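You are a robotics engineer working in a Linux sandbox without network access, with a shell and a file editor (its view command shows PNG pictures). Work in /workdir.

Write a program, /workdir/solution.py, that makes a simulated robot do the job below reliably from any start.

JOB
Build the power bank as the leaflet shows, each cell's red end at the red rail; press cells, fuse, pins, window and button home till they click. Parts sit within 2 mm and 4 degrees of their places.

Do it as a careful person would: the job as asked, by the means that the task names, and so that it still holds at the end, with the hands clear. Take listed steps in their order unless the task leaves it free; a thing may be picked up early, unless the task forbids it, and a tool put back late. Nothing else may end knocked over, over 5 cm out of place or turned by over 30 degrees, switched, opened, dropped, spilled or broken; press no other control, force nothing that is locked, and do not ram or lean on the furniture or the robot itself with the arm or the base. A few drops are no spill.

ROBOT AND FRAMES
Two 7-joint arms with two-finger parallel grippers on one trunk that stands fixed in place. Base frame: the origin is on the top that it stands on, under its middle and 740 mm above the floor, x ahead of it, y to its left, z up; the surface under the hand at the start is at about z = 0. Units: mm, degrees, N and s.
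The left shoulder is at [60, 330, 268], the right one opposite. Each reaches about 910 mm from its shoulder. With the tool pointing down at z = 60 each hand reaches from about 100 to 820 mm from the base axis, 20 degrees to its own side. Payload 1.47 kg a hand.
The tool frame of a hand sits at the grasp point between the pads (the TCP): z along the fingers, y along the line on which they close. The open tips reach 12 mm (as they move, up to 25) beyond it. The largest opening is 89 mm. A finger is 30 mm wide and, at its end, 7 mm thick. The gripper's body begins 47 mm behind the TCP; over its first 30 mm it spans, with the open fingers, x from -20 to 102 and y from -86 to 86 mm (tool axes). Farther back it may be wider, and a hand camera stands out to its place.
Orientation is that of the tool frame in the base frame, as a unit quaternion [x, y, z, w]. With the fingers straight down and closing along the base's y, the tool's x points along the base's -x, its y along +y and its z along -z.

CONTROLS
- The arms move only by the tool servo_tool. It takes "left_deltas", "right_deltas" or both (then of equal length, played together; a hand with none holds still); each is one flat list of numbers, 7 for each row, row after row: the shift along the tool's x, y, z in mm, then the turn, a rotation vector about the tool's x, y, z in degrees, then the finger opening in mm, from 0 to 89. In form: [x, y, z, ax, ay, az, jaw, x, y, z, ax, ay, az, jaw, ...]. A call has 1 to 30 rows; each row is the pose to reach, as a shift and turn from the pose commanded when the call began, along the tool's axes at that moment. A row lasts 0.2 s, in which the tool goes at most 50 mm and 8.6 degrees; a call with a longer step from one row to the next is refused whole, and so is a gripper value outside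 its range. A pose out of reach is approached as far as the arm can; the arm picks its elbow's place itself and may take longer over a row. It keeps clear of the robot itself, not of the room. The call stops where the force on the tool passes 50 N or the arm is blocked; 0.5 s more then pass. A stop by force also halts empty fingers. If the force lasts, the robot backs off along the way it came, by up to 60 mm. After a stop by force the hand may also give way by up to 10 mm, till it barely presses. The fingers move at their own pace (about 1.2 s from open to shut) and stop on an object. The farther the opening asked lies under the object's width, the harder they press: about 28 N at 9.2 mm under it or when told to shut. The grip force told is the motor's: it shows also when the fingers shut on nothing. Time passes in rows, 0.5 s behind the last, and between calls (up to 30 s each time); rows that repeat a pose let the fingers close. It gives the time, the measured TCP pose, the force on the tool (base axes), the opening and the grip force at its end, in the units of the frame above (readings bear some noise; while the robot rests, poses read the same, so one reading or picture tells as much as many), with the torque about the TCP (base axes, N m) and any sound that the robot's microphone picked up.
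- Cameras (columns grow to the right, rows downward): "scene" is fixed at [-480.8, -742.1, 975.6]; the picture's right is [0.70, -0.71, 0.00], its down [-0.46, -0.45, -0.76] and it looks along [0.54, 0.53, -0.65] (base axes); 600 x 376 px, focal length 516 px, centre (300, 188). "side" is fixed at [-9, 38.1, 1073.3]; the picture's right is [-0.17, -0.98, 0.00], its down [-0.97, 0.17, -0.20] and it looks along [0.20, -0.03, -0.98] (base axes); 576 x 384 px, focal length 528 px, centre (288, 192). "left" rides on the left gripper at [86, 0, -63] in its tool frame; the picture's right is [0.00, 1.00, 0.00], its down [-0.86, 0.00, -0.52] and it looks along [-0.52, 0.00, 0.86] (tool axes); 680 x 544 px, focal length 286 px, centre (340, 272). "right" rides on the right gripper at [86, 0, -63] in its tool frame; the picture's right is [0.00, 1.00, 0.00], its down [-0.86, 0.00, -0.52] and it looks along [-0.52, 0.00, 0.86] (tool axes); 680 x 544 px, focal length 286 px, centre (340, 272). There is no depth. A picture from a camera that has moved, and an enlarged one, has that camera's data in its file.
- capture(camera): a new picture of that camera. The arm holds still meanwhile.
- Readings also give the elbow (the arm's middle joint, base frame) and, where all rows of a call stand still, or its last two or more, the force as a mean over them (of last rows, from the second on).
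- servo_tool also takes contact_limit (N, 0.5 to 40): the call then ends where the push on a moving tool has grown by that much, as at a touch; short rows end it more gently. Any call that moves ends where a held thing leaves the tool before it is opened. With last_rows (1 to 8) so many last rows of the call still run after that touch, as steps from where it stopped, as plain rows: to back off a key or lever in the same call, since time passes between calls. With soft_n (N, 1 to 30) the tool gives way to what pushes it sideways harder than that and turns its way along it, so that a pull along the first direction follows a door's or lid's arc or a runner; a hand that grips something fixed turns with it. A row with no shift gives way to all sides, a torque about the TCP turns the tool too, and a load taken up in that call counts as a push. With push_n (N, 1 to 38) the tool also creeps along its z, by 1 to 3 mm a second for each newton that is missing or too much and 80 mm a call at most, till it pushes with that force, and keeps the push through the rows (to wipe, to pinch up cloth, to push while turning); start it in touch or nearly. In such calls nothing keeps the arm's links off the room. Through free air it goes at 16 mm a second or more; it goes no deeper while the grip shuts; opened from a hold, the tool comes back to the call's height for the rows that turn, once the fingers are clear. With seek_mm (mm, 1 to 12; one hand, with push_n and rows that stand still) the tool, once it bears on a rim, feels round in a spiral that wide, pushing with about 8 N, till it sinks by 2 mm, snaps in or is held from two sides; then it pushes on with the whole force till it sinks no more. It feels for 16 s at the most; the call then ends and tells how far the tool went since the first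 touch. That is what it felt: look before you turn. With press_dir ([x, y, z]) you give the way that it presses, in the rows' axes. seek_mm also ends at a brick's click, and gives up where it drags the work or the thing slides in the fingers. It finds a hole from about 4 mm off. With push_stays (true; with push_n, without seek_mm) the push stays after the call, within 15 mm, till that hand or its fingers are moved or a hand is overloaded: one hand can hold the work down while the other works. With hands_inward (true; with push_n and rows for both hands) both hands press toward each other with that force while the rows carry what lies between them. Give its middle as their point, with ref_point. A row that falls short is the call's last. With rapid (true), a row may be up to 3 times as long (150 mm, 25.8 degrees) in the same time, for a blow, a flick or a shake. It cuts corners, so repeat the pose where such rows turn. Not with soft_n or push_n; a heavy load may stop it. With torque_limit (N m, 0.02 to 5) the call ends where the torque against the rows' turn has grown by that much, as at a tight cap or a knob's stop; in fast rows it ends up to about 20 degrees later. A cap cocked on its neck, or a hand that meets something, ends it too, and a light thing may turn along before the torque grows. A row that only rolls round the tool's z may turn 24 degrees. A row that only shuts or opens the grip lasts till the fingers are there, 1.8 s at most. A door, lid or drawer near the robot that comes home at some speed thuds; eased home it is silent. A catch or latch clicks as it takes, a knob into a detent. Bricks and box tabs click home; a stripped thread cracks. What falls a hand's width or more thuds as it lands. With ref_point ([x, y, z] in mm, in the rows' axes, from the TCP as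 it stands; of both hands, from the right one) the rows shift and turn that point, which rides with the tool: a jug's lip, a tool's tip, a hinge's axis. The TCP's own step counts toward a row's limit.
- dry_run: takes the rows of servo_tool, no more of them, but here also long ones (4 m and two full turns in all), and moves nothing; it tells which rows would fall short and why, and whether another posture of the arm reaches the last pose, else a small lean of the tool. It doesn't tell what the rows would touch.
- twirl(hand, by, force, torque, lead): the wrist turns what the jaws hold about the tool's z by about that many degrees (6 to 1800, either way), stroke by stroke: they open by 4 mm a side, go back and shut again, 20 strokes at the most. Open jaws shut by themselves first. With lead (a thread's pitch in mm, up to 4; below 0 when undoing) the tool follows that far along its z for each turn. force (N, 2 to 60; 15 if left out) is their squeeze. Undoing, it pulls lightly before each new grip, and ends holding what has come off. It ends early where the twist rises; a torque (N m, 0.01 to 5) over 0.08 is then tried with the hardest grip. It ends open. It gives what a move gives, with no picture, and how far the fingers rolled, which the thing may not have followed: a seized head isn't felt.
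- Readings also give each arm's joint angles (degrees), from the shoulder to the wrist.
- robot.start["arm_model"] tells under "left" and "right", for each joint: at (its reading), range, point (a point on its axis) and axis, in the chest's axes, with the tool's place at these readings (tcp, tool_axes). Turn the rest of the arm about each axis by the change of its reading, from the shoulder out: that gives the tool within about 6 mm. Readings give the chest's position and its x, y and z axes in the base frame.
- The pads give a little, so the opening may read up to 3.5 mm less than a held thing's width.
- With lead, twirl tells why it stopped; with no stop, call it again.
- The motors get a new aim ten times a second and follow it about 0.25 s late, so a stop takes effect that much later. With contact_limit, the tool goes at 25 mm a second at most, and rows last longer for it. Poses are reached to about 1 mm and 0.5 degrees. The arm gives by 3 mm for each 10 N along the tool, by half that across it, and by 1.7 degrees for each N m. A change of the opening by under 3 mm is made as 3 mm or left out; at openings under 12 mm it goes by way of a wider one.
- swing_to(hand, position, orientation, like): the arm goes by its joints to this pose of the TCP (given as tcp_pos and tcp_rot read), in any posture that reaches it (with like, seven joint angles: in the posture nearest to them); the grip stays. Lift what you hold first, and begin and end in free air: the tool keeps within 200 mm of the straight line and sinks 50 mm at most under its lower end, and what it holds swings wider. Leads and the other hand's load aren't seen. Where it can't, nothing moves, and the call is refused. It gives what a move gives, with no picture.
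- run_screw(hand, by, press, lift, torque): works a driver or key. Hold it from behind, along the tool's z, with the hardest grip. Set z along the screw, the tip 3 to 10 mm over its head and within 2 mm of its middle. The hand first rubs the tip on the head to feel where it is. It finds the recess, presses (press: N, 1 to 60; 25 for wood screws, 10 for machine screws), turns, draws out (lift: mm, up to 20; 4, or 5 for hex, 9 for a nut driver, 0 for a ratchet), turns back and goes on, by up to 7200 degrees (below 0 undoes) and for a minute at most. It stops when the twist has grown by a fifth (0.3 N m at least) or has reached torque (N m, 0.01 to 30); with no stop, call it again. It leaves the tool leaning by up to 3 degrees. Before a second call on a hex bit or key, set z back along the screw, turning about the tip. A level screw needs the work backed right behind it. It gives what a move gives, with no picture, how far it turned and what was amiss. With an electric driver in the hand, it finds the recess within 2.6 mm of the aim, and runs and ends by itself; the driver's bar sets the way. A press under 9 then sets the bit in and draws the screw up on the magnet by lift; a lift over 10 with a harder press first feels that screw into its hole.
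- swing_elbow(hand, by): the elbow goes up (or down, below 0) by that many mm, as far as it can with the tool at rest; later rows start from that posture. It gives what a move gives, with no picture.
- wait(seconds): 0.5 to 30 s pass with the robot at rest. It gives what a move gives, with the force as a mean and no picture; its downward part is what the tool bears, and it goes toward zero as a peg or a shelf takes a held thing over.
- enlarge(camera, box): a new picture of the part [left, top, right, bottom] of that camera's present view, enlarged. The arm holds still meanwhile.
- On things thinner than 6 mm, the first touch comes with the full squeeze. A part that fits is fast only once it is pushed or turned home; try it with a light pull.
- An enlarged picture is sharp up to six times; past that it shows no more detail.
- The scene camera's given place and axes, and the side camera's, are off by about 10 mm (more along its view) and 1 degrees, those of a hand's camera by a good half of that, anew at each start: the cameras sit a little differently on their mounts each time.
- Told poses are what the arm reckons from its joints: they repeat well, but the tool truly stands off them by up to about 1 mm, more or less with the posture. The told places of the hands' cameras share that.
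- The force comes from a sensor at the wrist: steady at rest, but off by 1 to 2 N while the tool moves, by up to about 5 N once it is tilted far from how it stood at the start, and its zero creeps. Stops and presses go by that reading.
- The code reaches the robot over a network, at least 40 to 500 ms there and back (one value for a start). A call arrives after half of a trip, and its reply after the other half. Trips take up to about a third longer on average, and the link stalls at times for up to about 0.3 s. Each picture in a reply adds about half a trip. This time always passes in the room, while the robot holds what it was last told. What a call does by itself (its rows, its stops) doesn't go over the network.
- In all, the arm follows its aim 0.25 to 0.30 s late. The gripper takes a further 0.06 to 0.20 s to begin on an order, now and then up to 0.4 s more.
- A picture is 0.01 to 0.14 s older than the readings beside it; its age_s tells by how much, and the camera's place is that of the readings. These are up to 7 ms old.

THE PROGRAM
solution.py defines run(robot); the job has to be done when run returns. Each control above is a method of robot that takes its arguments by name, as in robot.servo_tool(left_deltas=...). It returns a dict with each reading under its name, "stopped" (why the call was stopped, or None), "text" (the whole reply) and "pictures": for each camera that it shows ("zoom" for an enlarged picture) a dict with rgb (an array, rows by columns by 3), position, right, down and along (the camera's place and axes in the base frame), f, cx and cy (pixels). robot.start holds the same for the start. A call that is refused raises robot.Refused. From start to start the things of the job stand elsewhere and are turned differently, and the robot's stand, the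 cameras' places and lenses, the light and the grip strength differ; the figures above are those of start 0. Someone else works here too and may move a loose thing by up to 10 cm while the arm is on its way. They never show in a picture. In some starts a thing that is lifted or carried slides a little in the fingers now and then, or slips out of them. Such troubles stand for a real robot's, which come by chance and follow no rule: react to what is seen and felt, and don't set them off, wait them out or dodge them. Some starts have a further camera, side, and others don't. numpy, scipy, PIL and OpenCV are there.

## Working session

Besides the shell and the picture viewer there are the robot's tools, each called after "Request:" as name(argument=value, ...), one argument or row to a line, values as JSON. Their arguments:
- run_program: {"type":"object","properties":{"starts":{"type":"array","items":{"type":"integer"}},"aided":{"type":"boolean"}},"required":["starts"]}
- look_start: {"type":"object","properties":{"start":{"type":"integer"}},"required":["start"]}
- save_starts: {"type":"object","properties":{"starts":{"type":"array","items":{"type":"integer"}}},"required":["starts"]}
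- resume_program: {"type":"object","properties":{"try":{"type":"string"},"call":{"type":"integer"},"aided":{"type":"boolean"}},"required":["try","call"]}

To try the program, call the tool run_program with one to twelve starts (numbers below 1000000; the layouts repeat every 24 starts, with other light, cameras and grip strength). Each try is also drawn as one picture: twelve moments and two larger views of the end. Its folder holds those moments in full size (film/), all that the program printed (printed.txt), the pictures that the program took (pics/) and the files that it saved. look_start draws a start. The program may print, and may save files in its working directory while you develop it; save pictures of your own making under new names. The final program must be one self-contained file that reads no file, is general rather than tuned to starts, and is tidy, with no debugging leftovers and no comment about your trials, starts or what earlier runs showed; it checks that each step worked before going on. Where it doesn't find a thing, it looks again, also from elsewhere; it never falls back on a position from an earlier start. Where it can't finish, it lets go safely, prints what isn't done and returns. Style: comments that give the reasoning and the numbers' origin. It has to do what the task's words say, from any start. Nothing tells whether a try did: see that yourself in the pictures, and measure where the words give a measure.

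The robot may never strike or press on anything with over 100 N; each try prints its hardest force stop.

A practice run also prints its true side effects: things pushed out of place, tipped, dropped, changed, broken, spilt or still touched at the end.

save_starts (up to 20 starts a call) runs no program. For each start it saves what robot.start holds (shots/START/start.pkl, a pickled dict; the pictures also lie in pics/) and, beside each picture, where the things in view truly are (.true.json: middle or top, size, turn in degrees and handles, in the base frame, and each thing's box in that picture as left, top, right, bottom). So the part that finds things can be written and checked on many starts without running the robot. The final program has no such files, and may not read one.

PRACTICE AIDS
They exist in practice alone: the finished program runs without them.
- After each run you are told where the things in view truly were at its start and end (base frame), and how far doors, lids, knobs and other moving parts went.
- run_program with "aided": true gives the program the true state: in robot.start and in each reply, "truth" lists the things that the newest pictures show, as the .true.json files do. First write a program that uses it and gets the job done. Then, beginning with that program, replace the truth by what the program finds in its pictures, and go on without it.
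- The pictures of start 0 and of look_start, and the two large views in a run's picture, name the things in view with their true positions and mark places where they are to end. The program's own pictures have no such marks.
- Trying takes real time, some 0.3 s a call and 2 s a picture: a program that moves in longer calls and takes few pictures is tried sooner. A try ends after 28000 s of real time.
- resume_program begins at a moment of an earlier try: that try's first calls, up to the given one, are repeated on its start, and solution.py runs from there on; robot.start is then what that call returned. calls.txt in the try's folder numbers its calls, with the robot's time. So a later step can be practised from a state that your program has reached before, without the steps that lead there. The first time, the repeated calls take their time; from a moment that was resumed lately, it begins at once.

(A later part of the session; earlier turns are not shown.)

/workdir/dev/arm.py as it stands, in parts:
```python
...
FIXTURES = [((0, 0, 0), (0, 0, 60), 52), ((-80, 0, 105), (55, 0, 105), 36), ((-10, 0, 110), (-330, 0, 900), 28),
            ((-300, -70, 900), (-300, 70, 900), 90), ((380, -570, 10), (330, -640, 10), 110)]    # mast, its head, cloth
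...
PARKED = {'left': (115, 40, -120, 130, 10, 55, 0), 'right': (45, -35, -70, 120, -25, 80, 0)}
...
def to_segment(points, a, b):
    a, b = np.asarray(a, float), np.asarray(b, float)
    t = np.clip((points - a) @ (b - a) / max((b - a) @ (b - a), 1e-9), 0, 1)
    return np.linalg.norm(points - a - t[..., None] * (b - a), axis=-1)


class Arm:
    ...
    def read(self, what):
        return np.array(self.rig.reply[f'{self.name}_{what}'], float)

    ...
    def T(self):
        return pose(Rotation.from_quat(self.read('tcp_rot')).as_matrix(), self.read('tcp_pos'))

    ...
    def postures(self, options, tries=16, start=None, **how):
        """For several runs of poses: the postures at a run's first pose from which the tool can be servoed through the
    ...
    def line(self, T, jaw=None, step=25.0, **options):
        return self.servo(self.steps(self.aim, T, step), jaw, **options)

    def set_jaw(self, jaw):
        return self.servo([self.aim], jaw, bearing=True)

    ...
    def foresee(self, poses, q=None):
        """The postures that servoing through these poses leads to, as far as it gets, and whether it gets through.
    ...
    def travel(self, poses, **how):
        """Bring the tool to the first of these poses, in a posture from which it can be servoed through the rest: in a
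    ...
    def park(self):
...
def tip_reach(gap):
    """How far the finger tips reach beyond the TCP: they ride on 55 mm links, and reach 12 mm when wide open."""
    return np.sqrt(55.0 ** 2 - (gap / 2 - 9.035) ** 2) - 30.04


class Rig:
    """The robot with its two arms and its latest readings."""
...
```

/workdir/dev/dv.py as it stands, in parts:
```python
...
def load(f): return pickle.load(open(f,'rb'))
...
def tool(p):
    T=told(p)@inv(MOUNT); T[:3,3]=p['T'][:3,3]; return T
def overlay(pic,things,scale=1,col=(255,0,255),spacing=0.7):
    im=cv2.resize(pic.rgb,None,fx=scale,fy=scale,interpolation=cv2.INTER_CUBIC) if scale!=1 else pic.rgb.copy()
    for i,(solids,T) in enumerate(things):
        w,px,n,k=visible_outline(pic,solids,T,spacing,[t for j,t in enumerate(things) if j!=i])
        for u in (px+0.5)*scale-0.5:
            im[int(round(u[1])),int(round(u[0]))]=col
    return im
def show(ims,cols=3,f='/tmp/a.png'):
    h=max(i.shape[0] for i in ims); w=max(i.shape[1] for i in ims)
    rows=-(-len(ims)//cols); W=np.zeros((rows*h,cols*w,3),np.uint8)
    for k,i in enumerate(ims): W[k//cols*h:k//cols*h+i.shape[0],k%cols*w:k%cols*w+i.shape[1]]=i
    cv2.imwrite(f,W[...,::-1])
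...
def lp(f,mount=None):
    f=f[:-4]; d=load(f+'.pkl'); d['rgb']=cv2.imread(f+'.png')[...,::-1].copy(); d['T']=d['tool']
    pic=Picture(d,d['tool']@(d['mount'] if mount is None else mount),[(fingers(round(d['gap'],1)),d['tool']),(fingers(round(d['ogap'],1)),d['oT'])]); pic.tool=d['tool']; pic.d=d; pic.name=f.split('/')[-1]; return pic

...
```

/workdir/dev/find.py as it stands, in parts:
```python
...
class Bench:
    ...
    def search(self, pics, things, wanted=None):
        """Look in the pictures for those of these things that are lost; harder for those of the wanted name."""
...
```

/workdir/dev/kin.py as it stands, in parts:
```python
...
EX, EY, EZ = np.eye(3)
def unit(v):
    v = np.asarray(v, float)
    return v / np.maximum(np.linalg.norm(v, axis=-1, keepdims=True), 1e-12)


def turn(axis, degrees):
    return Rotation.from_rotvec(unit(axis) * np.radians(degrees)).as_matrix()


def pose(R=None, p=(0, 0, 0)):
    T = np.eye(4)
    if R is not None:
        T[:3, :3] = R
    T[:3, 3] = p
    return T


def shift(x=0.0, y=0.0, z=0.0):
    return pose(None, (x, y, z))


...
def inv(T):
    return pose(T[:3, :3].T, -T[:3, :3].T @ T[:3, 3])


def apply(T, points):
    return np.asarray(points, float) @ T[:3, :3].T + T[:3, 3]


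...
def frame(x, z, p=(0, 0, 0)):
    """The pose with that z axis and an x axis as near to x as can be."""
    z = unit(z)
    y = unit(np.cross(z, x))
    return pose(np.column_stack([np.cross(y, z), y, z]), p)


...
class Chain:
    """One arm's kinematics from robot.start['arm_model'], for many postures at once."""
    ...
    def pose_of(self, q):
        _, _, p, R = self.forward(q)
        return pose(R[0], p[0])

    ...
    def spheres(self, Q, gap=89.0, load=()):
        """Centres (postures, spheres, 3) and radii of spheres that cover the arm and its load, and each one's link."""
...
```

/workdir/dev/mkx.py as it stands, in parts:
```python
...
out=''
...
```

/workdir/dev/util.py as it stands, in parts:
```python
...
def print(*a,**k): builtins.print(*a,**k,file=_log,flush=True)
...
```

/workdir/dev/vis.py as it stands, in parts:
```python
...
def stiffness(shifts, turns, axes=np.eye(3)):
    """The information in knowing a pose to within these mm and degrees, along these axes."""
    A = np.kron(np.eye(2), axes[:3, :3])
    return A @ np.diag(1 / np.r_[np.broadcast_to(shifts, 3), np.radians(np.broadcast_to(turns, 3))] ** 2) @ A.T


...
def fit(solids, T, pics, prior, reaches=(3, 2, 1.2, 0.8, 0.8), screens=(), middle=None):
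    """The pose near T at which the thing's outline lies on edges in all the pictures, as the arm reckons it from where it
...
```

```bash
cd /workdir/dev; cat > /tmp/g1.py <<'EOF'
import sys; sys.path.insert(0,'/workdir/dev')
from dv import *
ims=[]
for f in ('031_start47/p152_r_give_pin','031_start47/p153_r_give_pin'):
    p=lp(f'/workdir/runs/{f}.png'); so,T=p.screens.pop(); print(p.d['ogap'],p.eye,T[:3,3],T[:3,2],T[:3,0],p.tool[:3,2])
    T2,sh=fit(so,T,[p],stiffness(1.5,.5)); print(sh,(inv(T)@T2)[:3,3], unit(apply(inv(T),p.eye)))
    ims.append(overlay(p,[(so,T2)]))
show(ims,2)
EOF
python3 /tmp/g1.py
```

```text
4.7 [ 264.59 -170.89  231.24] [341.5  24.6 189.6] [-0.52 -0.54 -0.66] [ 0.08  0.74 -0.66] [ 0.08  0.75 -0.66]
0.47755075655361867 [ 5.48 -0.31 -3.12] [-0.84 -0.01  0.55]
4.7 [ 271.96 -139.42  205.66] [341.5  24.6 189.7] [-0.52 -0.54 -0.66] [ 0.08  0.74 -0.66] [ 0.07  0.74 -0.66]
0.5100345501760397 [ 4.95 -0.18 -3.61] [-0.77  0.    0.63]
```

View /tmp/a.png

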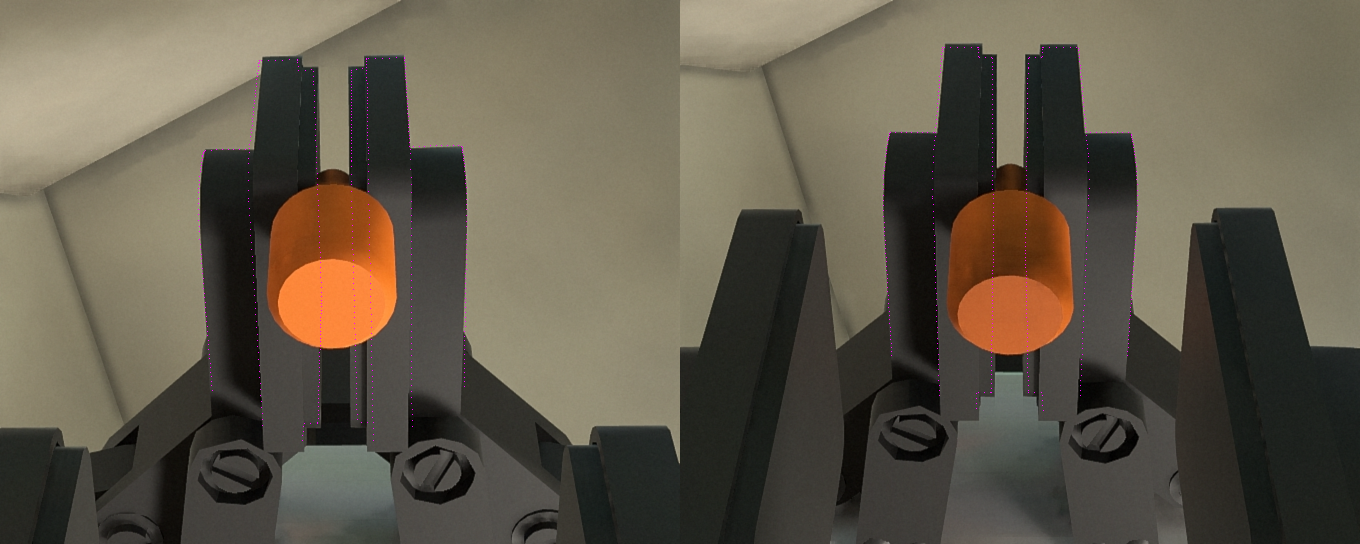

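```bash
cd /workdir/dev; cat fake.py | head -30; cat > wm.py <<'EOF'
import sys,re,glob; sys.path.insert(0,'/workdir/dev')
from dv import *
import arm
st=load('/workdir/shots/0/start.pkl'); CH={h:Chain(st,h) for h in('left','right')}
def events(runs):
  for run in [d for a in runs for d in sorted(glob.glob(f'/workdir/runs/{a}*'))]:
    L=open(run+'/log.txt').read().splitlines(); last=-9
    for i,l in enumerate(L):
        if l.startswith('   !! would meet'):
            n=int(l.split()[3]); 
            if n-last<8: continue
            last=n; q={h:np.array(eval(x)) for h,x in re.findall(r"\('(\w+)', (\[[^\]]*\])",l)}
            m=re.search(r"(\w+) hand out of reach.*?would meet (the [\w' ]*); short by ([\d.]*)",L[i+1]); g=re.search(r'gap ([\d.]+)',L[i+1])
            h=m[1] if m else max(q,key=lambda h:np.abs(q[h][:6]-PARKED[h][:6]).max())
            yield run[-2:],n,h,q,m[2][4:9] if m else '?',m[3] if m else '?',float(g[1]) if g else 15
def pairs(h,q,gap):
    o='left' if h=='right' else 'right'; C,r,link=CH[h].spheres(q[h],gap); C=C[0]; D,s,tl=CH[o].spheres(q[o],30); D=D[0]; out=[]
    for k,(a,b,R) in enumerate(FIXTURES):
        d=to_segment(C,a,b)-R-r+1e3*(link==0); out.append((d.min(),f'F{k}/L{link[d.argmin()]}.{d.argmin()}'))
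    d=np.linalg.norm(C[:,None]-C,axis=2)-r[:,None]-r+1e3*~((link[:,None]-link>=3)&(link!=5)|(link[:,None]>=7)&(link==5)); i,j=np.unravel_index(d.argmin(),d.shape); out.append((d.min(),f'self L{link[i]}.{i}/L{link[j]}.{j}'))
    d=np.linalg.norm(C[:,None]-D,axis=2)-r[:,None]-s; i,j=np.unravel_index(d.argmin(),d.shape); out.append((d.min(),f'oth L{link[i]}.{i}/L{tl[j]}.{j}'))
    return ' | '.join(f'{a:.0f} {b}' for a,b in sorted(out)[:2])
if __name__=='__main__':
    for run,n,h,q,why,short,gap in events(sys.argv[1:]): T=CH[h].pose_of(q[h]); print(run,n,h[0],why,short,T[:3,3].round(),T[:3,2].round(1),pairs(h,q,gap))
EOF
python3 wm.py 031
```

```text
import pickle,json,glob,numpy as np
from arm import *
np.set_printoptions(precision=1,suppress=True,linewidth=200)
class Fake:
    class Refused(Exception): pass
    def __init__(s,n=0):
        s.start=pickle.load(open(f'/workdir/shots/{n}/start.pkl','rb')); s.state=dict(s.start); s.ch={h:Chain(s.start,h) for h in('left','right')}; s.calls=0
        s.start['truth']=[t for f in glob.glob(f'/workdir/shots/{n}/pics/*.true.json') for t in json.load(open(f))['things']]
        s.state.update(stopped=None,text='')
    def put(s,h,q):
        T=s.ch[h].pose_of(q); s.state=dict(s.state); s.state.update({h+'_tcp_pos':T[:3,3],h+'_tcp_rot':Rotation.from_matrix(T[:3,:3]).as_quat(),h+'_joint angles':q}); s.calls+=1; return s.state
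    def swing_to(s,hand,position,orientation,like):
        q,ok=s.ch[hand].solve(pose(Rotation.from_quat(orientation).as_matrix(),position),like); assert ok[0]; s.state['clock']+=4; return s.put(hand,q[0])
    def servo_tool(s,**k):
        for h in s.ch:
            if h+'_deltas' in k:
                q=np.array(s.state[h+'_joint angles']); T=s.ch[h].pose_of(q)
                for r in np.reshape(k[h+'_deltas'],(-1,7)):
                    q,ok=s.ch[h].solve(T@pose(Rotation.from_rotvec(r[3:6],degrees=True).as_matrix(),r[:3]),q); q=q[0]; s.state['clock']+=.2
                s.state[h+'_finger_gap']=r[6]; s.put(h,q)
        return s.state
    def capture(s,camera): return {**s.state,'pictures':{camera:s.shot(camera)}}
    def shot(s,c):
        p=dict(s.start['pictures'][c]); T=lambda st: pose(Rotation.from_quat(st[c+'_tcp_rot']).as_matrix(),st[c+'_tcp_pos'])
        C=T(s.state)@inv(T(s.start))@pose(np.array([p['right'],p['down'],p['along']]).T,p['position']); p.update(right=C[:3,0],down=C[:3,1],along=C[:3,2],position=C[:3,3]); return p
    def enlarge(s,camera,box): return {**s.state,'pictures':{'zoom':s.shot(camera)}}
27 590 l robot 5.0 [ 183. -300.   54.] [-0.  -0.5 -0.9] 34 oth L7.42/L0.2 | 67 self L7.35/L5.29
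27 680 l robot 6.0 [ 183. -300.   57.] [-0.  -0.5 -0.9] 33 oth L7.40/L0.2 | 67 self L7.35/L5.29
27 773 l robot 5.0 [ 187. -307.   56.] [ 0.  -0.5 -0.9] 34 oth L7.40/L0.2 | 67 self L7.35/L5.29
27 974 l robot 10.0 [ 202. -319.   51.] [ 0.  -0.3 -1. ] 38 oth L7.40/L0.2 | 67 self L7.35/L5.29
27 1023 l robot 9.0 [ 202. -320.   50.] [ 0.  -0.3 -1. ] 39 oth L7.40/L0.2 | 67 self L7.35/L5.29
27 1505 l ? ? [169. 294.  57.] [-0.7  0.  -0.7] 24 self L7.39/L0.3 | 25 F2/L2.14
27 1813 r ? ? [162. 284.  66.] [-0.   0.5 -0.9] 30 oth L7.42/L0.2 | 68 self L7.35/L5.29
27 2054 l ? ? [160. 288.  47.] [-0.5  0.2 -0.9] 27 self L8.45/L0.0 | 47 F2/L3.15
30 567 l robot 5.0 [ 183. -300.   55.] [-0.  -0.5 -0.9] 34 oth L7.40/L0.2 | 66 F2/L4.22
30 641 l robot 5.0 [ 184. -301.   55.] [-0.  -0.5 -0.9] 34 oth L7.42/L0.2 | 67 self L7.35/L5.29
30 739 l robot 5.0 [ 186. -304.   56.] [-0.  -0.5 -0.9] 34 oth L7.40/L0.2 | 56 F2/L4.22
30 989 r ? ? [174. 334. 103.] [-0.2  0.4 -0.9] 27 oth L7.40/L0.3 | 68 self L7.35/L5.29
30 1221 r ? ? [175. 319. 100.] [-0.2  0.4 -0.9] 29 oth L7.40/L0.3 | 68 self L7.35/L5.29
30 1650 r ? ? [176. 336.  90.] [-0.2  0.4 -0.9] 30 oth L7.40/L0.3 | 68 self L7.35/L5.29
37 128 r robot 3.0 [183. 378.  43.] [-0. -0. -1.] 30 oth L5.29/L0.5 | 68 self L7.35/L5.29
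37 652 l robot 5.0 [ 183. -298.   55.] [ 0.  -0.5 -0.9] 33 oth L7.42/L0.2 | 67 self L7.35/L5.29
37 746 l robot 6.0 [ 184. -298.   56.] [ 0.  -0.5 -0.9] 34 oth L7.42/L0.2 | 67 self L7.35/L5.29
42 136 r other 6.0 [190. 340.  69.] [-0.1  0.2 -1. ] 27 oth L7.40/L0.2 | 68 self L7.35/L5.29
42 177 l robot 6.0 [190. 338.  39.] [-0.2  0.7 -0.7] 31 self L8.43/L0.0 | 176 F2/L1.7
42 272 r robot 8.0 [200. 345.  51.] [-0.1  0.2 -1. ] 37 oth L7.40/L0.2 | 68 self L7.35/L5.29
42 315 r robot 8.0 [200. 345.  51.] [-0.1  0.2 -1. ] 38 oth L7.40/L0.2 | 68 self L7.35/L5.29
47 587 l robot 6.0 [ 183. -299.   55.] [-0.  -0.5 -0.9] 34 oth L7.42/L0.2 | 61 F2/L4.22
47 670 l robot 5.0 [ 182. -300.   54.] [-0.  -0.5 -0.9] 34 oth L7.42/L0.2 | 57 F2/L4.22
47 762 l robot 8.0 [ 186. -299.   51.] [-0.  -0.5 -0.9] 36 oth L8.43/L0.0 | 54 F2/L4.22
47 994 r robot 4.0 [136. 254.  45.] [ 0.2  0.4 -0.9] 25 oth L7.40/L0.2 | 68 self L7.35/L5.29
47 1275 r robot 5.0 [135. 255.  45.] [ 0.2  0.4 -0.9] 24 oth L8.45/L0.0 | 68 self L7.35/L5.29
47 1317 r ? ? [134. 251.  54.] [ 0.2  0.4 -0.9] 25 oth L7.40/L0.2 | 68 self L7.35/L5.29
```

```bash
cd /workdir; sed -n '/^def run(robot)/,$p' runs/030_start13/solution.py | tail -32; grep -v "^SWING\|^NOWAY\|^skip" runs/030*/log.txt | awk '{print $1,$2,$3,$4,$6,$NF}' | tr '\n' ';' | cut -c1-2500; cat dev/mkx.py
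```

```text
import re
def run(robot):
    rig=Rig(robot,Hand); L,R=rig.arms
    R.park(); L.park()
    out=[]
    for hand,az in ((R,-40),(R,0),(L,0),(R,30)):
        hand.other.park(); foot=(60,330)
        d=turn(EZ,az)[:,0]
        for tag,Rt in (('camout45',down(180,-45)),('camout25',down(180,-25)),('camin45',down(0,45)),('roll30',turn(EY,30)@down(90)),('roll45',turn(EY,45)@down(90)),('roll-30',turn(EY,30)@down(-90))):
            Rt=turn(EZ,az)@Rt
            if Rt[:,2]@d>0: print('wrong lean',tag); continue
            at=lambda r,z: pose(Rt,np.r_[foot,z]+d*r-Rt[:,2]*24)
            try:
                hand.set_jaw(0); hand.travel([at(170,80),at(150,15)])
            except Failed as e:
                print('skip',tag,e); continue
            for jaw in (0,20):
                poses=[at(150,15)]+[at(r,12) for r in range(124,66,-2)]
                back=inv(hand.aim); rows=[]
                for T in poses:
                    s=back@T; rows+=[*s[:3,3],*Rotation.from_matrix(s[:3,:3]).as_rotvec(degrees=True),jaw]
                t=robot.dry_run(**{hand.name+'_deltas':[float(v) for v in rows]})['text']; m=re.search(r'\(row (\d+): ([^;]*); short by ([\d.]+)',t)
                q=hand.q; Q=[]
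                for T in poses:
                    w,ok=hand.foresee([T],q); q=w[-1]; Q.append(q)
                out.append((tag,az,jaw,hand.name,np.array(Q),hand.other.q,t))
                rig.berth=0
                if m: k=int(m.group(1))-1; print(hand.name,az,tag,jaw,'r',126-2*k,m.group(3),m.group(2)[-18:],hand.clearance(Q[k],jaw=jaw).round(1))
                else: print(hand.name,az,tag,jaw,t[:80])
    pickle.dump(out,open('out.pkl','wb'))
right -40 camout45 0 76 [8.5];right -40 camout45 20 76 [9.6];right -40 camout25 0 82 [9.9];right -40 camout25 20 82 [10.9];right -40 camin45 0 76 [2.3];right -40 camin45 20 76 [2.3];right -40 roll30 0 90 [15.6];right -40 roll30 20 90 [7.2];right -40 roll45 0 74 [3.6];right -40 roll45 20 74 [-3.2];right -40 roll-30 0 88 [13.6];right -40 roll-30 20 88 [5.2];right 0 camout25 0 86 [13.9];right 0 camout25 20 86 [14.9];left 0 camout45 0 80 [12.6];left 0 camout45 20 80 [13.5];left 0 camout25 0 90 [11.7];left 0 camout25 20 90 [11.7];left 0 camin45 0 80 [6.2];left 0 camin45 20 80 [6.2];left 0 roll30 0 94 [19.7];left 0 roll30 20 94 [11.2];left 0 roll45 0 78 [7.6];left 0 roll45 20 78 [0.8];left 0 roll-30 0 92 [17.7];left 0 roll-30 20 92 [9.2];
# mkx.py experiment.py : solution.py = library + experiment
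import sys,re
out=''
for f in 'kin vis arm shapes eye find grip job util'.split():
    out+=re.sub(r'#IMPORTS.*?#END\n','',open(f'/workdir/dev/{f}.py').read(),flags=re.S)+'\n\n'
open('/workdir/solution.py','w').write(out+open(sys.argv[1]).read())
```

```bash
cd /workdir/dev; cat > x4.py <<'EOF'
import re
def run(robot):
    rig=Rig(robot,Hand); L,R=rig.arms; rng=np.random.default_rng(int(abs(robot.start['left_tcp_pos'][0]*10)))
    R.park(); L.park(); out=[]; t0=time.time()
    for hand,side in ((R,1),(L,1),(L,-1),(R,-1))*2:
        hand.other.park(); foot=np.array((60,330*side,0.)); n=0
        for _ in range(60):
            if n>=(13 if hand.chain.side!=side else 7) or time.time()-t0>420: break
            rig.berth=0
            d=turn(EZ,rng.uniform(-75,45)*side)[:,0]
            z=unit(np.r_[rng.uniform(-1,1,2)*rng.uniform(0,1)**.5,-1])
            if z@d>0.15: continue
            Rt=frame(rng.normal(0,1,3),z)[:3,:3]
            at=lambda r,h: pose(Rt,foot+h*EZ+d*r-z*24)
            jaw=rng.choice([0,13,20,38]); 
            try:
                hand.set_jaw(jaw)
                if not len(hand.postures([[at(190,85),at(185,15)]],tries=30)[0]): continue
                hand.travel([at(190,85),at(185,15)])
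            except Failed as e:
                continue
            n+=1; hand.set_jaw(jaw)
            for h in (10,45,85):
                poses=[at(184,h)]+[at(r,h) for r in range(180,64,-4)]
                back=inv(hand.aim); rows=[]
                for T in poses:
                    s=back@T; rows+=[*s[:3,3],*Rotation.from_matrix(s[:3,:3]).as_rotvec(degrees=True),jaw]
                t=robot.dry_run(**{hand.name+'_deltas':[float(v) for v in rows]})['text']
                q=hand.q; Q=[]
                for T in poses:
                    w,ok=hand.foresee([T],q); q=w[-1]; Q.append(q if ok else q*np.nan)
                out.append(dict(h=hand.name,side=side,gap=hand.gap,Q=np.array(Q),o=hand.other.q,og=hand.other.gap,t=t,poses=poses,real=None))
            m=re.search(r'\(row (\d+): ([^;]*); short by ([\d.]+)',t)
            if m and 'meet' in m[2] and n%3==0 and int(m[1])>2:
                r=hand.line(poses[min(int(m[1])+1,29)],step=6,**({'contact_limit':5} if n%2 else {})); out[-1]['real']=(hand.q,hand.T,r['text'],n%2); hand.line(at(190,85))
            pickle.dump(out,open('out.pkl','wb'))
    builtins.print(len(out))
EOF
python3 mkx.py x4.py
```

```text
(no output)
```

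Request:
run_program(
  starts=[13,9],
)

```text
start 13: the program ran to its end; ended at 1049 s after 702 calls; force stops 0; side effects: none; picture: runs/032_start13/film.png
truly, at the start (base frame, mm): power bank case middle [213.0, -70.0, 13.0], turned -90.0 degrees; socket board middle [312.0, 279.0, 12.0], turned 71.0 degrees; torch module middle [182.0, 375.0, 8.0], turned 78.0 degrees; cell pad middle [229.0, -308.0, 14.0], turned -88.0 degrees; cell pad middle [184.0, -310.0, 14.0], turned -88.0 degrees; power bank lid middle [311.0, -305.0, 18.0], turned -88.0 degrees; flat fuse middle [214.0, 160.0, 7.0], turned 160.0 degrees; round cell middle [385.0, 359.0, 9.0], turned -14.0 degrees; round cell middle [313.0, 239.0, 14.0], turned 90.0 degrees; round cell middle [313.0, 203.0, 14.0], turned -90.0 degrees; round cell middle [313.0, 167.0, 14.0], turned -90.0 degrees; round cell middle [313.0, 131.0, 14.0], turned 90.0 degrees; round cell middle [313.0, 95.0, 14.0], turned -90.0 degrees; corner pin middle [130.0, 257.0, 7.0], turned -148.0 degrees; corner pin middle [285.0, 341.0, 7.0], turned -63.0 degrees; corner pin middle [224.0, 313.0, 10.0], turned 57.0 degrees
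truly, at the end (base frame, mm): power bank case middle [213.0, -70.0, 13.0], turned -90.0 degrees; socket board middle [312.0, 279.0, 12.0], turned 71.0 degrees; torch module middle [182.0, 375.0, 8.0], turned 78.0 degrees; cell pad middle [229.0, -308.0, 14.0], turned -88.0 degrees; cell pad middle [184.0, -310.0, 14.0], turned -88.0 degrees; power bank lid middle [311.0, -305.0, 18.0], turned -88.0 degrees; flat fuse middle [214.0, 160.0, 7.0], turned 160.0 degrees; round cell middle [385.0, 359.0, 9.0], turned -14.0 degrees; round cell middle [313.0, 239.0, 14.0], turned 90.0 degrees; round cell middle [313.0, 203.0, 14.0], turned -90.0 degrees; round cell middle [313.0, 167.0, 14.0], turned -90.0 degrees; round cell middle [313.0, 131.0, 14.0], turned 90.0 degrees; round cell middle [313.0, 95.0, 14.0], turned -90.0 degrees; corner pin middle [130.0, 257.0, 7.0], turned -148.0 degrees; corner pin middle [285.0, 341.0, 7.0], turned -63.0 degrees; corner pin middle [224.0, 313.0, 10.0], turned 57.0 degrees
240

start 9: the program ran to its end; ended at 796 s after 676 calls; force stops 0; side effects: none; picture: runs/032_start9/film.png
truly, at the start (base frame, mm): power bank case middle [213.0, -70.0, 13.0], turned -90.0 degrees; socket board middle [233.0, 195.0, 12.0], turned -174.0 degrees; torch module middle [221.0, 352.0, 8.0], turned 180.0 degrees; cell pad middle [228.0, -312.0, 14.0], turned -90.0 degrees; cell pad middle [183.0, -312.0, 14.0], turned -90.0 degrees; power bank lid middle [310.0, -312.0, 18.0], turned -90.0 degrees; flat fuse middle [248.0, 145.0, 15.0], turned -88.0 degrees; round cell middle [320.0, 272.0, 14.0], turned -88.0 degrees; round cell middle [304.0, 365.0, 9.0], turned -78.0 degrees; round cell middle [322.0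, 200.0, 14.0], turned -88.0 degrees; round cell middle [323.0, 164.0, 14.0], turned -88.0 degrees; round cell middle [324.0, 128.0, 14.0], turned 92.0 degrees; round cell middle [325.0, 92.0, 14.0], turned -88.0 degrees; corner pin middle [172.0, 235.0, 11.0], turned -25.0 degrees; corner pin middle [340.0, 243.0, 11.0], turned -161.0 degrees; corner pin middle [133.0, 225.0, 7.0], turned -4.0 degrees
truly, at the end (base frame, mm): power bank case middle [213.0, -70.0, 13.0], turned -90.0 degrees; socket board middle [233.0, 195.0, 12.0], turned -174.0 degrees; torch module middle [221.0, 352.0, 8.0], turned 180.0 degrees; cell pad middle [228.0, -312.0, 14.0], turned -90.0 degrees; cell pad middle [183.0, -312.0, 14.0], turned -90.0 degrees; power bank lid middle [310.0, -312.0, 18.0], turned -90.0 degrees; flat fuse middle [248.0, 145.0, 15.0], turned -88.0 degrees; round cell middle [320.0, 272.0, 14.0], turned -88.0 degrees; round cell middle [304.0, 365.0, 9.0], turned -78.0 degrees; round cell middle [322.0, 200.0, 14.0], turned -88.0 degrees; round cell middle [323.0, 164.0, 14.0], turned -88.0 degrees; round cell middle [324.0, 128.0, 14.0], turned 92.0 degrees; round cell middle [325.0, 92.0, 14.0], turned -88.0 degrees; corner pin middle [172.0, 235.0, 11.0], turned -25.0 degrees; corner pin middle [340.0, 243.0, 11.0], turned -161.0 degrees; corner pin middle [133.0, 225.0, 7.0], turned -4.0 degrees
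240
```

```bash
cd /workdir/dev; cat > /tmp/s1.py <<'EOF'
import sys; sys.path.insert(0,'/workdir/dev')
from wm import *
from collections import Counter
D=load('/workdir/runs/032_start13/out.pkl')+load('/workdir/runs/032_start9/out.pkl'); S=[]; why=Counter()
for d in D:
    m=re.search(r'\(row (\d+): ([^;]*); short by ([\d.]+)',d['t']); why[m[2][-22:] if m else d['t'][:40]]+=1
    if not m or 'meet' not in m[2] or int(m[1])<2: continue
    k=int(m[1])-1; f=min(float(m[3])/4,1); q=d['Q'][k]*(1-f)+d['Q'][k-1]*f
    if np.isnan(q).any(): continue
    o='left' if d['h']=='right' else 'right'; S.append((d['h'],{d['h']:q,o:d['o']},d['gap'],m[2][-9:],d['side']))
    if d['real']: print('real',d['real'][3],(d['real'][1]-d['poses'][k])[:3,3].round(),m[3],pairs(d['h'],S[-1][1],d['gap'])[:22],'/',pairs(d['h'],{d['h']:d['real'][0],o:d['o']},d['gap'])[:22]) if len(S)%2 else 0
print(why); pickle.dump(S,open('/tmp/S.pkl','wb'))
G={}
for h,q,gap,w,side in S:
    p=pairs(h,q,gap).split(' | ')[0].split(); G.setdefault((' '.join(p[1:]),w),[]).append(int(p[0]))
for k,v in sorted(G.items()): print(k,len(v),np.percentile(v,[0,25,50,75,100]))
print(D[5]['t'][:600])
EOF
python3 /tmp/s1.py
```

```text
real 0 [ 5. -2. -0.] 6.0 24 oth L8.45/L0.2 | 68 / 25 oth L8.45/L0.2 | 68
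real 0 [ 3. -6.  1.] 6.0 -5 oth L7.39/L0.3 | 68 / -5 oth L7.39/L0.3 | 68
real 1 [ 4. -1. -0.] 4.0 28 self L8.46/L0.2 | 1 / 29 self L8.46/L0.2 | 1
real 0 [ 5.  1. -0.] 5.0 29 self L8.43/L0.2 | 1 / 30 self L8.43/L0.2 | 1
real 1 [ 3. -1.  0.] 4.0 6 oth L7.39/L0.3 | 67  / 7 oth L7.39/L0.3 | 67 
real 1 [ 2.  2. -0.] 3.0 9 oth L7.39/L0.3 | 67  / 8 oth L7.39/L0.3 | 67 
real 1 [ 2. -2. -0.] 3.0 25 self L8.46/L0.2 | 1 / 24 self L8.46/L0.2 | 1
real 1 [ 3. -2. -1.] 4.0 12 oth L7.39/L0.3 | 68 / 12 oth L7.39/L0.3 | 68
real 0 [ 2. -2.  0.] 3.0 12 self L7.39/L0.3 | 1 / 11 self L7.39/L0.3 | 1
real 1 [ 3. -0.  1.] 3.0 12 oth L7.39/L0.4 | 67 / 12 oth L7.39/L0.4 | 67
real 1 [4. 5. 0.] 6.0 20 oth L7.40/L0.3 | 67 / 22 oth L7.40/L0.3 | 67
real 1 [ 7. -2.  1.] 7.0 4 oth L7.39/L0.3 | 68  / 6 oth L7.39/L0.3 | 68 
real 1 [ 1. -2.  1.] 3.0 31 oth L8.45/L0.2 | 68 / 30 oth L8.45/L0.2 | 68
real 1 [ 5. -2. -1.] 6.0 15 self L7.37/L0.4 | 1 / 16 self L7.37/L0.4 | 1
real 0 [4. 2. 1.] 5.0 24 oth L7.37/L0.4 | 67 / 25 oth L7.37/L0.4 | 67
real 0 [ 3.  2. -0.] 3.0 4 oth L7.39/L0.3 | 67  / 4 oth L7.39/L0.3 | 67 
real 1 [ 3.  0. -0.] 3.0 26 self L7.40/L0.3 | 1 / 26 self L7.40/L0.3 | 1
real 1 [ 3. -4. -0.] 4.0 24 oth L7.42/L0.3 | 68 / 25 oth L7.42/L0.3 | 68
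real 1 [ 3. -5.  0.] 6.0 19 oth L7.40/L0.3 | 68 / 21 oth L7.40/L0.3 | 68
real 0 [4. 3. 0.] 5.0 21 oth L7.40/L0.3 | 56 / 21 oth L7.40/L0.3 | 56
real 0 [2. 2. 0.] 3.0 22 oth L8.46/L0.2 | 67 / 22 oth L8.46/L0.2 | 67
real 1 [ 2.  4. -1.] 4.0 16 self L8.46/L0.2 | 1 / 17 self L8.46/L0.2 | 1
real 0 [ 4. -2. -0.] 4.0 26 self L8.43/L0.2 | 1 / 26 self L8.43/L0.2 | 1
Counter({" meet the robot's body": 414, 'uld meet the other arm': 51, '(1 is at the shoulder)': 12, 'the arm is stretched': 3})
('F2/L2.14', "ot's body") 1 [6. 6. 6. 6. 6.]
('F2/L4.22', "ot's body") 1 [22. 22. 22. 22. 22.]
('oth L5.29/L0.5', "ot's body") 4 [ 1.  17.5 23.5 25.  28. ]
('oth L5.29/L0.5', 'other arm') 4 [ 1.  11.5 17.5 21.5 26. ]
('oth L6.31/L1.7', "ot's body") 1 [6. 6. 6. 6. 6.]
('oth L6.31/L2.11', "ot's body") 1 [20. 20. 20. 20. 20.]
('oth L6.31/L2.11', 'other arm') 3 [-1.   2.5  6.  10.  14. ]
('oth L6.32/L0.5', "ot's body") 4 [19.   19.75 23.5  28.   31.  ]
('oth L6.32/L1.6', "ot's body") 1 [23. 23. 23. 23. 23.]
('oth L6.32/L1.6', 'other arm') 1 [14. 14. 14. 14. 14.]
('oth L6.32/L1.7', 'other arm') 1 [-8. -8. -8. -8. -8.]
('oth L6.33/L0.5', "ot's body") 1 [11. 11. 11. 11. 11.]
('oth L6.33/L0.5', 'other arm') 4 [23.   24.5  25.   25.75 28.  ]
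('oth L6.33/L1.6', "ot's body") 1 [16. 16. 16. 16. 16.]
('oth L6.33/L1.7', 'other arm') 1 [-3. -3. -3. -3. -3.]
('oth L6.34/L0.5', "ot's body") 1 [18. 18. 18. 18. 18.]
('oth L6.34/L0.5', 'other arm') 1 [31. 31. 31. 31. 31.]
('oth L6.34/L1.7', 'other arm') 1 [4. 4. 4. 4. 4.]
('oth L7.37/L0.2', "ot's body") 6 [13.   16.25 18.   19.   26.  ]
('oth L7.37/L0.3', "ot's body") 7 [15.  16.  17.  19.5 25. ]
('oth L7.37/L0.3', 'other arm') 1 [17. 17. 17. 17. 17.]
('oth L7.37/L0.4', "ot's body") 1 [17. 17. 17. 17. 17.]
('oth L7.37/L0.4', 'other arm') 8 [ 8.   10.5  14.5  20.75 24.  ]
('oth L7.39/L0.0', "ot's body") 3 [ 0.   7.5 15.  17.5 20. ]
('oth L7.39/L0.1', "ot's body") 6 [ 0.    7.25  9.   11.5  18.  ]
('oth L7.39/L0.2', "ot's body") 38 [-3.  5. 10. 16. 33.]
('oth L7.39/L0.3', "ot's body") 17 [-7.  6. 11. 13. 32.]
('oth L7.39/L0.3', 'other arm') 16 [-3.    2.25  7.5  11.75 19.  ]
('oth L7.39/L0.4', "ot's body") 5 [ 8.  8. 12. 22. 27.]
('oth L7.39/L0.4', 'other arm') 4 [-6.  0.  2.  4. 10.]
('oth L7.40/L0.1', "ot's body") 2 [35. 35. 35. 35. 35.]
('oth L7.40/L0.2', "ot's body") 11 [21.  21.5 22.  27.  30. ]
('oth L7.40/L0.3', "ot's body") 10 [19.  21.  25.5 28.  30. ]
('oth L7.40/L0.3', 'other arm') 2 [20.  20.5 21.  21.5 22. ]
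('oth L7.42/L0.1', "ot's body") 3 [31.  35.  39.  39.5 40. ]
('oth L7.42/L0.2', "ot's body") 11 [12. 19. 23. 24. 27.]
('oth L7.42/L0.2', 'other arm') 1 [21. 21. 21. 21. 21.]
('oth L7.42/L0.3', "ot's body") 9 [11. 20. 22. 24. 26.]
('oth L7.42/L0.3', 'other arm') 2 [18. 19. 20. 21. 22.]
('oth L8.43/L0.0', "ot's body") 7 [19.  31.5 33.  35.  37. ]
('oth L8.43/L0.2', "ot's body") 3 [21.  22.  23.  24.5 26. ]
('oth L8.43/L0.2', 'other arm') 1 [23. 23. 23. 23. 23.]
('oth L8.44/L0.0', "ot's body") 8 [16.  24.5 29.  35.  36. ]
('oth L8.44/L0.2', "ot's body") 4 [17.  18.5 19.5 21.5 26. ]
('oth L8.45/L0.0', "ot's body") 37 [ 6. 16. 19. 25. 36.]
('oth L8.45/L0.2', "ot's body") 10 [18.   23.25 26.   30.5  36.  ]
('oth L8.46/L0.0', "ot's body") 29 [ 1. 12. 18. 23. 30.]
('oth L8.46/L0.2', "ot's body") 10 [17.   21.25 24.5  30.   38.  ]
('self L4.24/L1.9', "ot's body") 5 [-19.   1.  12.  16.  21.]
('self L5.25/L1.8', "ot's body") 1 [-57. -57. -57. -57. -57.]
('self L5.26/L0.5', "ot's body") 16 [-10.    -1.75   3.     9.    19.  ]
('self L7.37/L0.4', "ot's body") 3 [15.  18.5 22.  26.5 31. ]
('self L7.39/L0.1', "ot's body") 2 [21. 21. 21. 21. 21.]
('self L7.39/L0.2', "ot's body") 7 [-2.   4.5 11.  16.5 20. ]
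('self L7.39/L0.3', "ot's body") 11 [ 1.  5.  6. 11. 16.]
('self L7.39/L0.4', "ot's body") 3 [ 8.   9.  10.  12.5 15. ]
('self L7.40/L0.2', "ot's body") 3 [27.  27.5 28.  28.5 29. ]
('self L7.40/L0.3', "ot's body") 4 [16.  23.5 27.  28.5 30. ]
('self L7.42/L0.2', "ot's body") 3 [16. 17. 18. 25. 32.]
('self L7.42/L0.3', "ot's body") 4 [14.  15.5 21.5 27.  27. ]
('self L8.43/L0.0', "ot's body") 2 [31.   32.75 34.5  36.25 38.  ]
('self L8.43/L0.2', "ot's body") 5 [26. 26. 26. 29. 29.]
('self L8.44/L0.0', "ot's body") 1 [25. 25. 25. 25. 25.]
('self L8.44/L0.2', "ot's body") 3 [19. 22. 25. 26. 27.]
('self L8.45/L0.0', "ot's body") 20 [ 4.  17.  21.5 24.  29. ]
('self L8.45/L0.2', "ot's body") 5 [15. 23. 24. 27. 32.]
('self L8.46/L0.0', "ot's body") 25 [ 5. 15. 23. 27. 30.]
('self L8.46/L0.1', "ot's body") 1 [37. 37. 37. 37. 37.]
('self L8.46/L0.2', "ot's body") 9 [13. 23. 28. 34. 35.]
right hand would fall short: row 15, 16, 17, 18, 19, 20, 21, 22, 23, 24, 25, 26, 27, 28, 29, 30 (row 15: the arm would meet the other arm; short by 6.0 mm and 0.0 degrees; no clear posture reaches the last pose from here)
```

```bash
cd /workdir/dev; export OMP_NUM_THREADS=1 OPENBLAS_NUM_THREADS=1; cat > /tmp/s2.py <<'EOF'
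import sys; sys.path.insert(0,'/workdir/dev')
from wm import *
from scipy.optimize import least_squares
S=load('/tmp/S.pkl'); S=[s for s in S if re.search(r'^-?\d+ (oth|self) L[78]\.\d+/L0',pairs(s[0],s[1],s[2]))]
T=np.array([shift(-60,-330*s[4])@CH[s[0]].pose_of(s[1][s[0]]) for s in S]); G=np.array([s[2] for s in S]); side=np.array([s[4] for s in S])
tip=tip_reach(G); print(len(S))
# hand spheres: x,y,z,r, gap share, tip share, mirrored
H0=np.array([(0,4,-14,17,.5,1),(0,12,-40,22,.5,1),(0,22,-55,24,.5,0),(0,20,-90,30,.2,0),(86,0,-63,24,0,0),(55,0,-100,24,0,0),(-35,0,-100,24,0,0),(0,0,-115,42,0,0),(0,0,-160,42,0,0)],float)
Z=np.array([0,14,30,60,100,140,180,220,260.]); C0=np.array([62,62,55,52,52,52,52,52,52.])
def dist(p):
    H=np.c_[p[:len(H0)*5].reshape(-1,5),H0[:,5]]; R=p[len(H0)*5:-2]; off=p[-2:]
    loc=np.stack([np.stack([H[:,0]+0*G[:,None],s*(H[:,1]+H[:,4]*G[:,None]),H[:,2]+H[:,5]*tip[:,None]],-1) for s in(1,-1)],1).reshape(len(G),-1,3); r=np.tile(H[:,3],2)
    W=np.einsum('nij,nkj->nki',T[:,:3,:3],loc)+T[:,None,:3,3]
    rho=np.hypot(W[...,0]-off[0],W[...,1]-off[1]); zz=np.linspace(0,270,55); RR=np.interp(zz,Z,R)
    d=(np.hypot(np.maximum(rho[...,None]-RR,0),W[...,2,None]-zz)).min(-1)-r
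    return d
p0=np.r_[H0[:,:5].ravel(),C0+10,0,0]; w=np.r_[np.tile([.3,.3,.2,.2,10],len(H0)),np.full(len(Z),.3),.5,.5]
p=p0
for soft in (4,2,1):
    f=lambda p: np.r_[-soft*np.log(np.exp(-dist(p)/soft).sum(1)),(p-p0)*w]
    p=least_squares(f,p,loss='soft_l1',f_scale=3,max_nfev=25).x; d=dist(p); print(np.percentile(d.min(1),[0,5,25,50,75,95,100]))
print(np.c_[p[:len(H0)*5].reshape(-1,5),np.bincount(d.argmin(1)%len(H0),minlength=len(H0))]); print(p[len(H0)*5:])
EOF
timeout 550 python3 /tmp/s2.py
```

```text
383
[-12.39  -6.03  -1.1    2.01   4.98   9.84  15.6 ]
[-0.01  0.22  0.66  1.02  1.44  2.19  3.1 ]
[-0.43 -0.26  0.03  0.36  0.73  1.34  2.31]
[[  -2.86    2.63  -14.11    0.51   -0.64  140.  ]
 [   4.3    21.21  -39.46    0.2     0.52   46.  ]
 [   3.78   37.18  -51.03    0.4     0.38   84.  ]
 [   0.39   16.73  -93.38   13.46    0.13    2.  ]
 [  97.84  -14.45  -68.02    0.49    0.6    92.  ]
 [  54.2    -0.18 -107.14    2.86    0.      1.  ]
 [ -41.36   -3.94  -95.58    0.28    0.03   17.  ]
 [   2.69   -0.85 -114.89   24.6     0.02    0.  ]
 [   1.56    0.   -165.32   37.81   -0.      1.  ]]
[72.   71.99 87.43 94.79 88.98 76.93 84.19 66.76 64.69 13.57  0.89]
```

```bash
cd /workdir/dev; export OMP_NUM_THREADS=1 OPENBLAS_NUM_THREADS=1; cat > /tmp/s3.py <<'EOF'
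import sys; sys.path.insert(0,'/workdir/dev')
from wm import *
from scipy.optimize import least_squares
S=load('/tmp/S.pkl'); S=[s for s in S if re.search(r'^-?\d+ (oth|self) L[78]\.\d+/L0',pairs(s[0],s[1],s[2]))]
T=np.array([shift(-60,-330*s[4])@CH[s[0]].pose_of(s[1][s[0]]) for s in S]); G=np.array([s[2] for s in S]); side=np.array([s[4] for s in S])
tip=tip_reach(G)
H0=np.array([(0,2,-14,17,.5,1),(0,14,-39,22,.5,1),(0,30,-51,24,.4,0),(86,0,-66,28,0,0),(-25,0,-96,34,0,0),(0,0,-160,50,0,0)],float)
C0=np.array([(0,0,60,85),(0,0,180,66),(0,0,120,50),(0,0,250,55)],float)
def dist(p):
    H=np.c_[p[:len(H0)*5].reshape(-1,5),H0[:,5]]; C=p[len(H0)*5:].reshape(-1,4)
    loc=np.stack([np.stack([H[:,0]+0*G[:,None],s*(H[:,1]+H[:,4]*G[:,None]),H[:,2]+H[:,5]*tip[:,None]],-1) for s in(1,-1)],1).reshape(len(G),-1,3); r=np.tile(H[:,3],2)
    W=np.einsum('nij,nkj->nki',T[:,:3,:3],loc)+T[:,None,:3,3]
    return np.linalg.norm(W[:,:,None]-C[:,:3],axis=3)-r[:,None]-C[:,3]
p0=np.r_[H0[:,:5].ravel(),C0.ravel()]; w=np.r_[np.tile([.2,.1,.1,.1,10],len(H0)),np.tile([.2,1,.05,.05],len(C0))]
p=p0
for soft in (3,1,.4):
    f=lambda p: np.r_[-soft*np.log(np.exp(-dist(p).reshape(len(G),-1)/soft).sum(1)),(p-p0)*w]
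    p=least_squares(f,p,loss='soft_l1',f_scale=2,max_nfev=40).x; d=dist(p); print(np.percentile(d.min((1,2)),[0,5,25,50,75,95,100]))
print(np.c_[p[:len(H0)*5].reshape(-1,5),np.bincount(d.min(2).argmin(1)%len(H0),minlength=len(H0))]); print(np.c_[p[len(H0)*5:].reshape(-1,4),np.bincount(d.min(1).argmin(1),minlength=len(C0))])
print([np.median(d.min((1,2))[side==s]).round(1) for s in(1,-1)])
EOF
timeout 550 python3 /tmp/s3.py
```

```text
[-7.11 -2.97 -0.4   0.98  2.95  5.85 10.52]
[-8.14 -4.02 -1.44  0.17  1.84  4.62  8.63]
[-8.28 -4.15 -1.58  0.03  1.76  4.46  8.16]
[[  -0.94   -0.11  -14.72   23.26    0.48  149.  ]
 [  13.49   20.96  -48.06   13.49    0.44   23.  ]
 [   0.67   38.99  -44.12   19.02    0.38  101.  ]
 [  94.04    7.13  -81.69   16.68    0.01   83.  ]
 [ -13.29   -0.05  -95.2    47.12    0.     27.  ]
 [  -0.47   -0.   -159.88   52.26    0.      0.  ]]
[[ 17.01   0.25  67.15  64.27 236.  ]
 [  0.22   1.47 180.09  61.75  38.  ]
 [ 13.09  -0.13 139.79  56.69  99.  ]
 [ -2.31  -2.46 212.53  57.5   10.  ]]
[np.float64(-0.0), np.float64(0.2)]
```

```bash
cd /workdir/dev; export OMP_NUM_THREADS=1 OPENBLAS_NUM_THREADS=1; cat > /tmp/s4.py <<'EOF'
import sys; sys.path.insert(0,'/workdir/dev')
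from wm import *
from scipy.optimize import least_squares
S=load('/tmp/S.pkl'); S=[s for s in S if re.search(r'^-?\d+ (oth|self) L[78]\.\d+/L0',pairs(s[0],s[1],s[2]))]
S+=[(h,q,gap,'',1 if CH[h].pose_of(q[h])[1,3]>0 else -1) for run,n,h,q,why,short,gap in events(['031']) if re.search(r'^-?\d+ (oth|self) L[78]\.\d+/L0',pairs(h,q,gap))]
T=np.array([shift(-60,-330*s[4])@CH[s[0]].pose_of(s[1][s[0]]) for s in S]); G=np.array([s[2] for s in S]); side=np.array([s[4] for s in S])
tip=tip_reach(G)
H0=np.array([(-3,0,-14,.55,1),(4,21,-39,.52,1),(4,37,-51,.38,0),(98,14,-68,0,0),(-41,4,-96,0,0),(0,30,-93,0.1,0)],float)
Z=np.array([0,15,30,60,100,140,180,220,260.]); C0=np.array([72,72,87,95,89,77,84,67,65.])
def dist(p,pts=False):
    H=np.c_[p[:len(H0)*4].reshape(-1,4),H0[:,4]]; R=p[len(H0)*4:-1]
    loc=np.stack([np.stack([H[:,0]+0*G[:,None],s*(H[:,1]+H[:,3]*G[:,None]),H[:,2]+H[:,4]*tip[:,None]],-1) for s in(1,-1)],1).reshape(len(G),-1,3)
    W=np.einsum('nij,nkj->nki',T[:,:3,:3],loc)+T[:,None,:3,3]
    return W if pts else np.hypot(W[...,0]-p[-1],W[...,1])-np.interp(W[...,2],Z,R)
p0=np.r_[H0[:,:4].ravel(),C0,13]; w=np.r_[np.tile([.2,.2,.1,10],len(H0)),np.full(len(Z),.1),.2]
p=p0
for soft in (1,.3):
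    f=lambda p: np.r_[-soft*np.log(np.exp(-dist(p)/soft).sum(1)),(p-p0)*w]
    p=least_squares(f,p,loss='soft_l1',f_scale=2,max_nfev=40).x; d=dist(p); print(np.percentile(d.min(1)[:383],[0,5,25,50,75,95,100]))
print(np.c_[p[:len(H0)*4].reshape(-1,4),np.bincount(d.argmin(1)%len(H0),minlength=len(H0))]); print(p[len(H0)*4:]); print(d.min(1)[383:].round())
W=dist(p,1)[np.arange(len(G)),d.argmin(1)]; print(np.histogram(W[:,2],Z)[0])
im=np.zeros((600,900,3),np.uint8)
for w_,k in zip(W,d.argmin(1)%6):
    c=[(255,0,0),(0,255,0),(0,128,255),(255,255,0),(255,0,255),(255,255,255)][k]
    cv2.circle(im,(int(np.hypot(w_[0]-p[-1],w_[1])*3),int(590-w_[2]*2.3)),2,c,-1); cv2.circle(im,(int(500+w_[0]*2.5),int(300-w_[1]*2.5)),2,c,-1)
show([im],1)
EOF
timeout 550 python3 /tmp/s4.py
```

```text
[-33.31 -19.43  -8.71  -3.83  -0.36   3.9   13.53]
[-15.85  -5.69  -1.73  -0.02   1.75   5.11  19.47]
[[ -0.72  -0.08 -14.48   0.45 156.  ]
 [  3.34  12.98 -45.71   0.54  17.  ]
 [  1.27  37.58 -50.58   0.37 126.  ]
 [ 88.23   0.63 -78.52   0.03  89.  ]
 [-38.73  11.38 -99.8    0.03  21.  ]
 [ -0.01  30.01 -93.     0.1    0.  ]]
[72.   72.45 86.6  87.54 84.03 73.17 76.21 69.48 65.   14.88]
[ 0.  1.  0.  2.  2.  5.  1.  2.  2.  0.  1.  2.  3.  4. -1.  0. -4.  2.  1.  2.  1. -0.  4. -4. -5. -1.]
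[  0  28  62 129  88  71  31   0]
```

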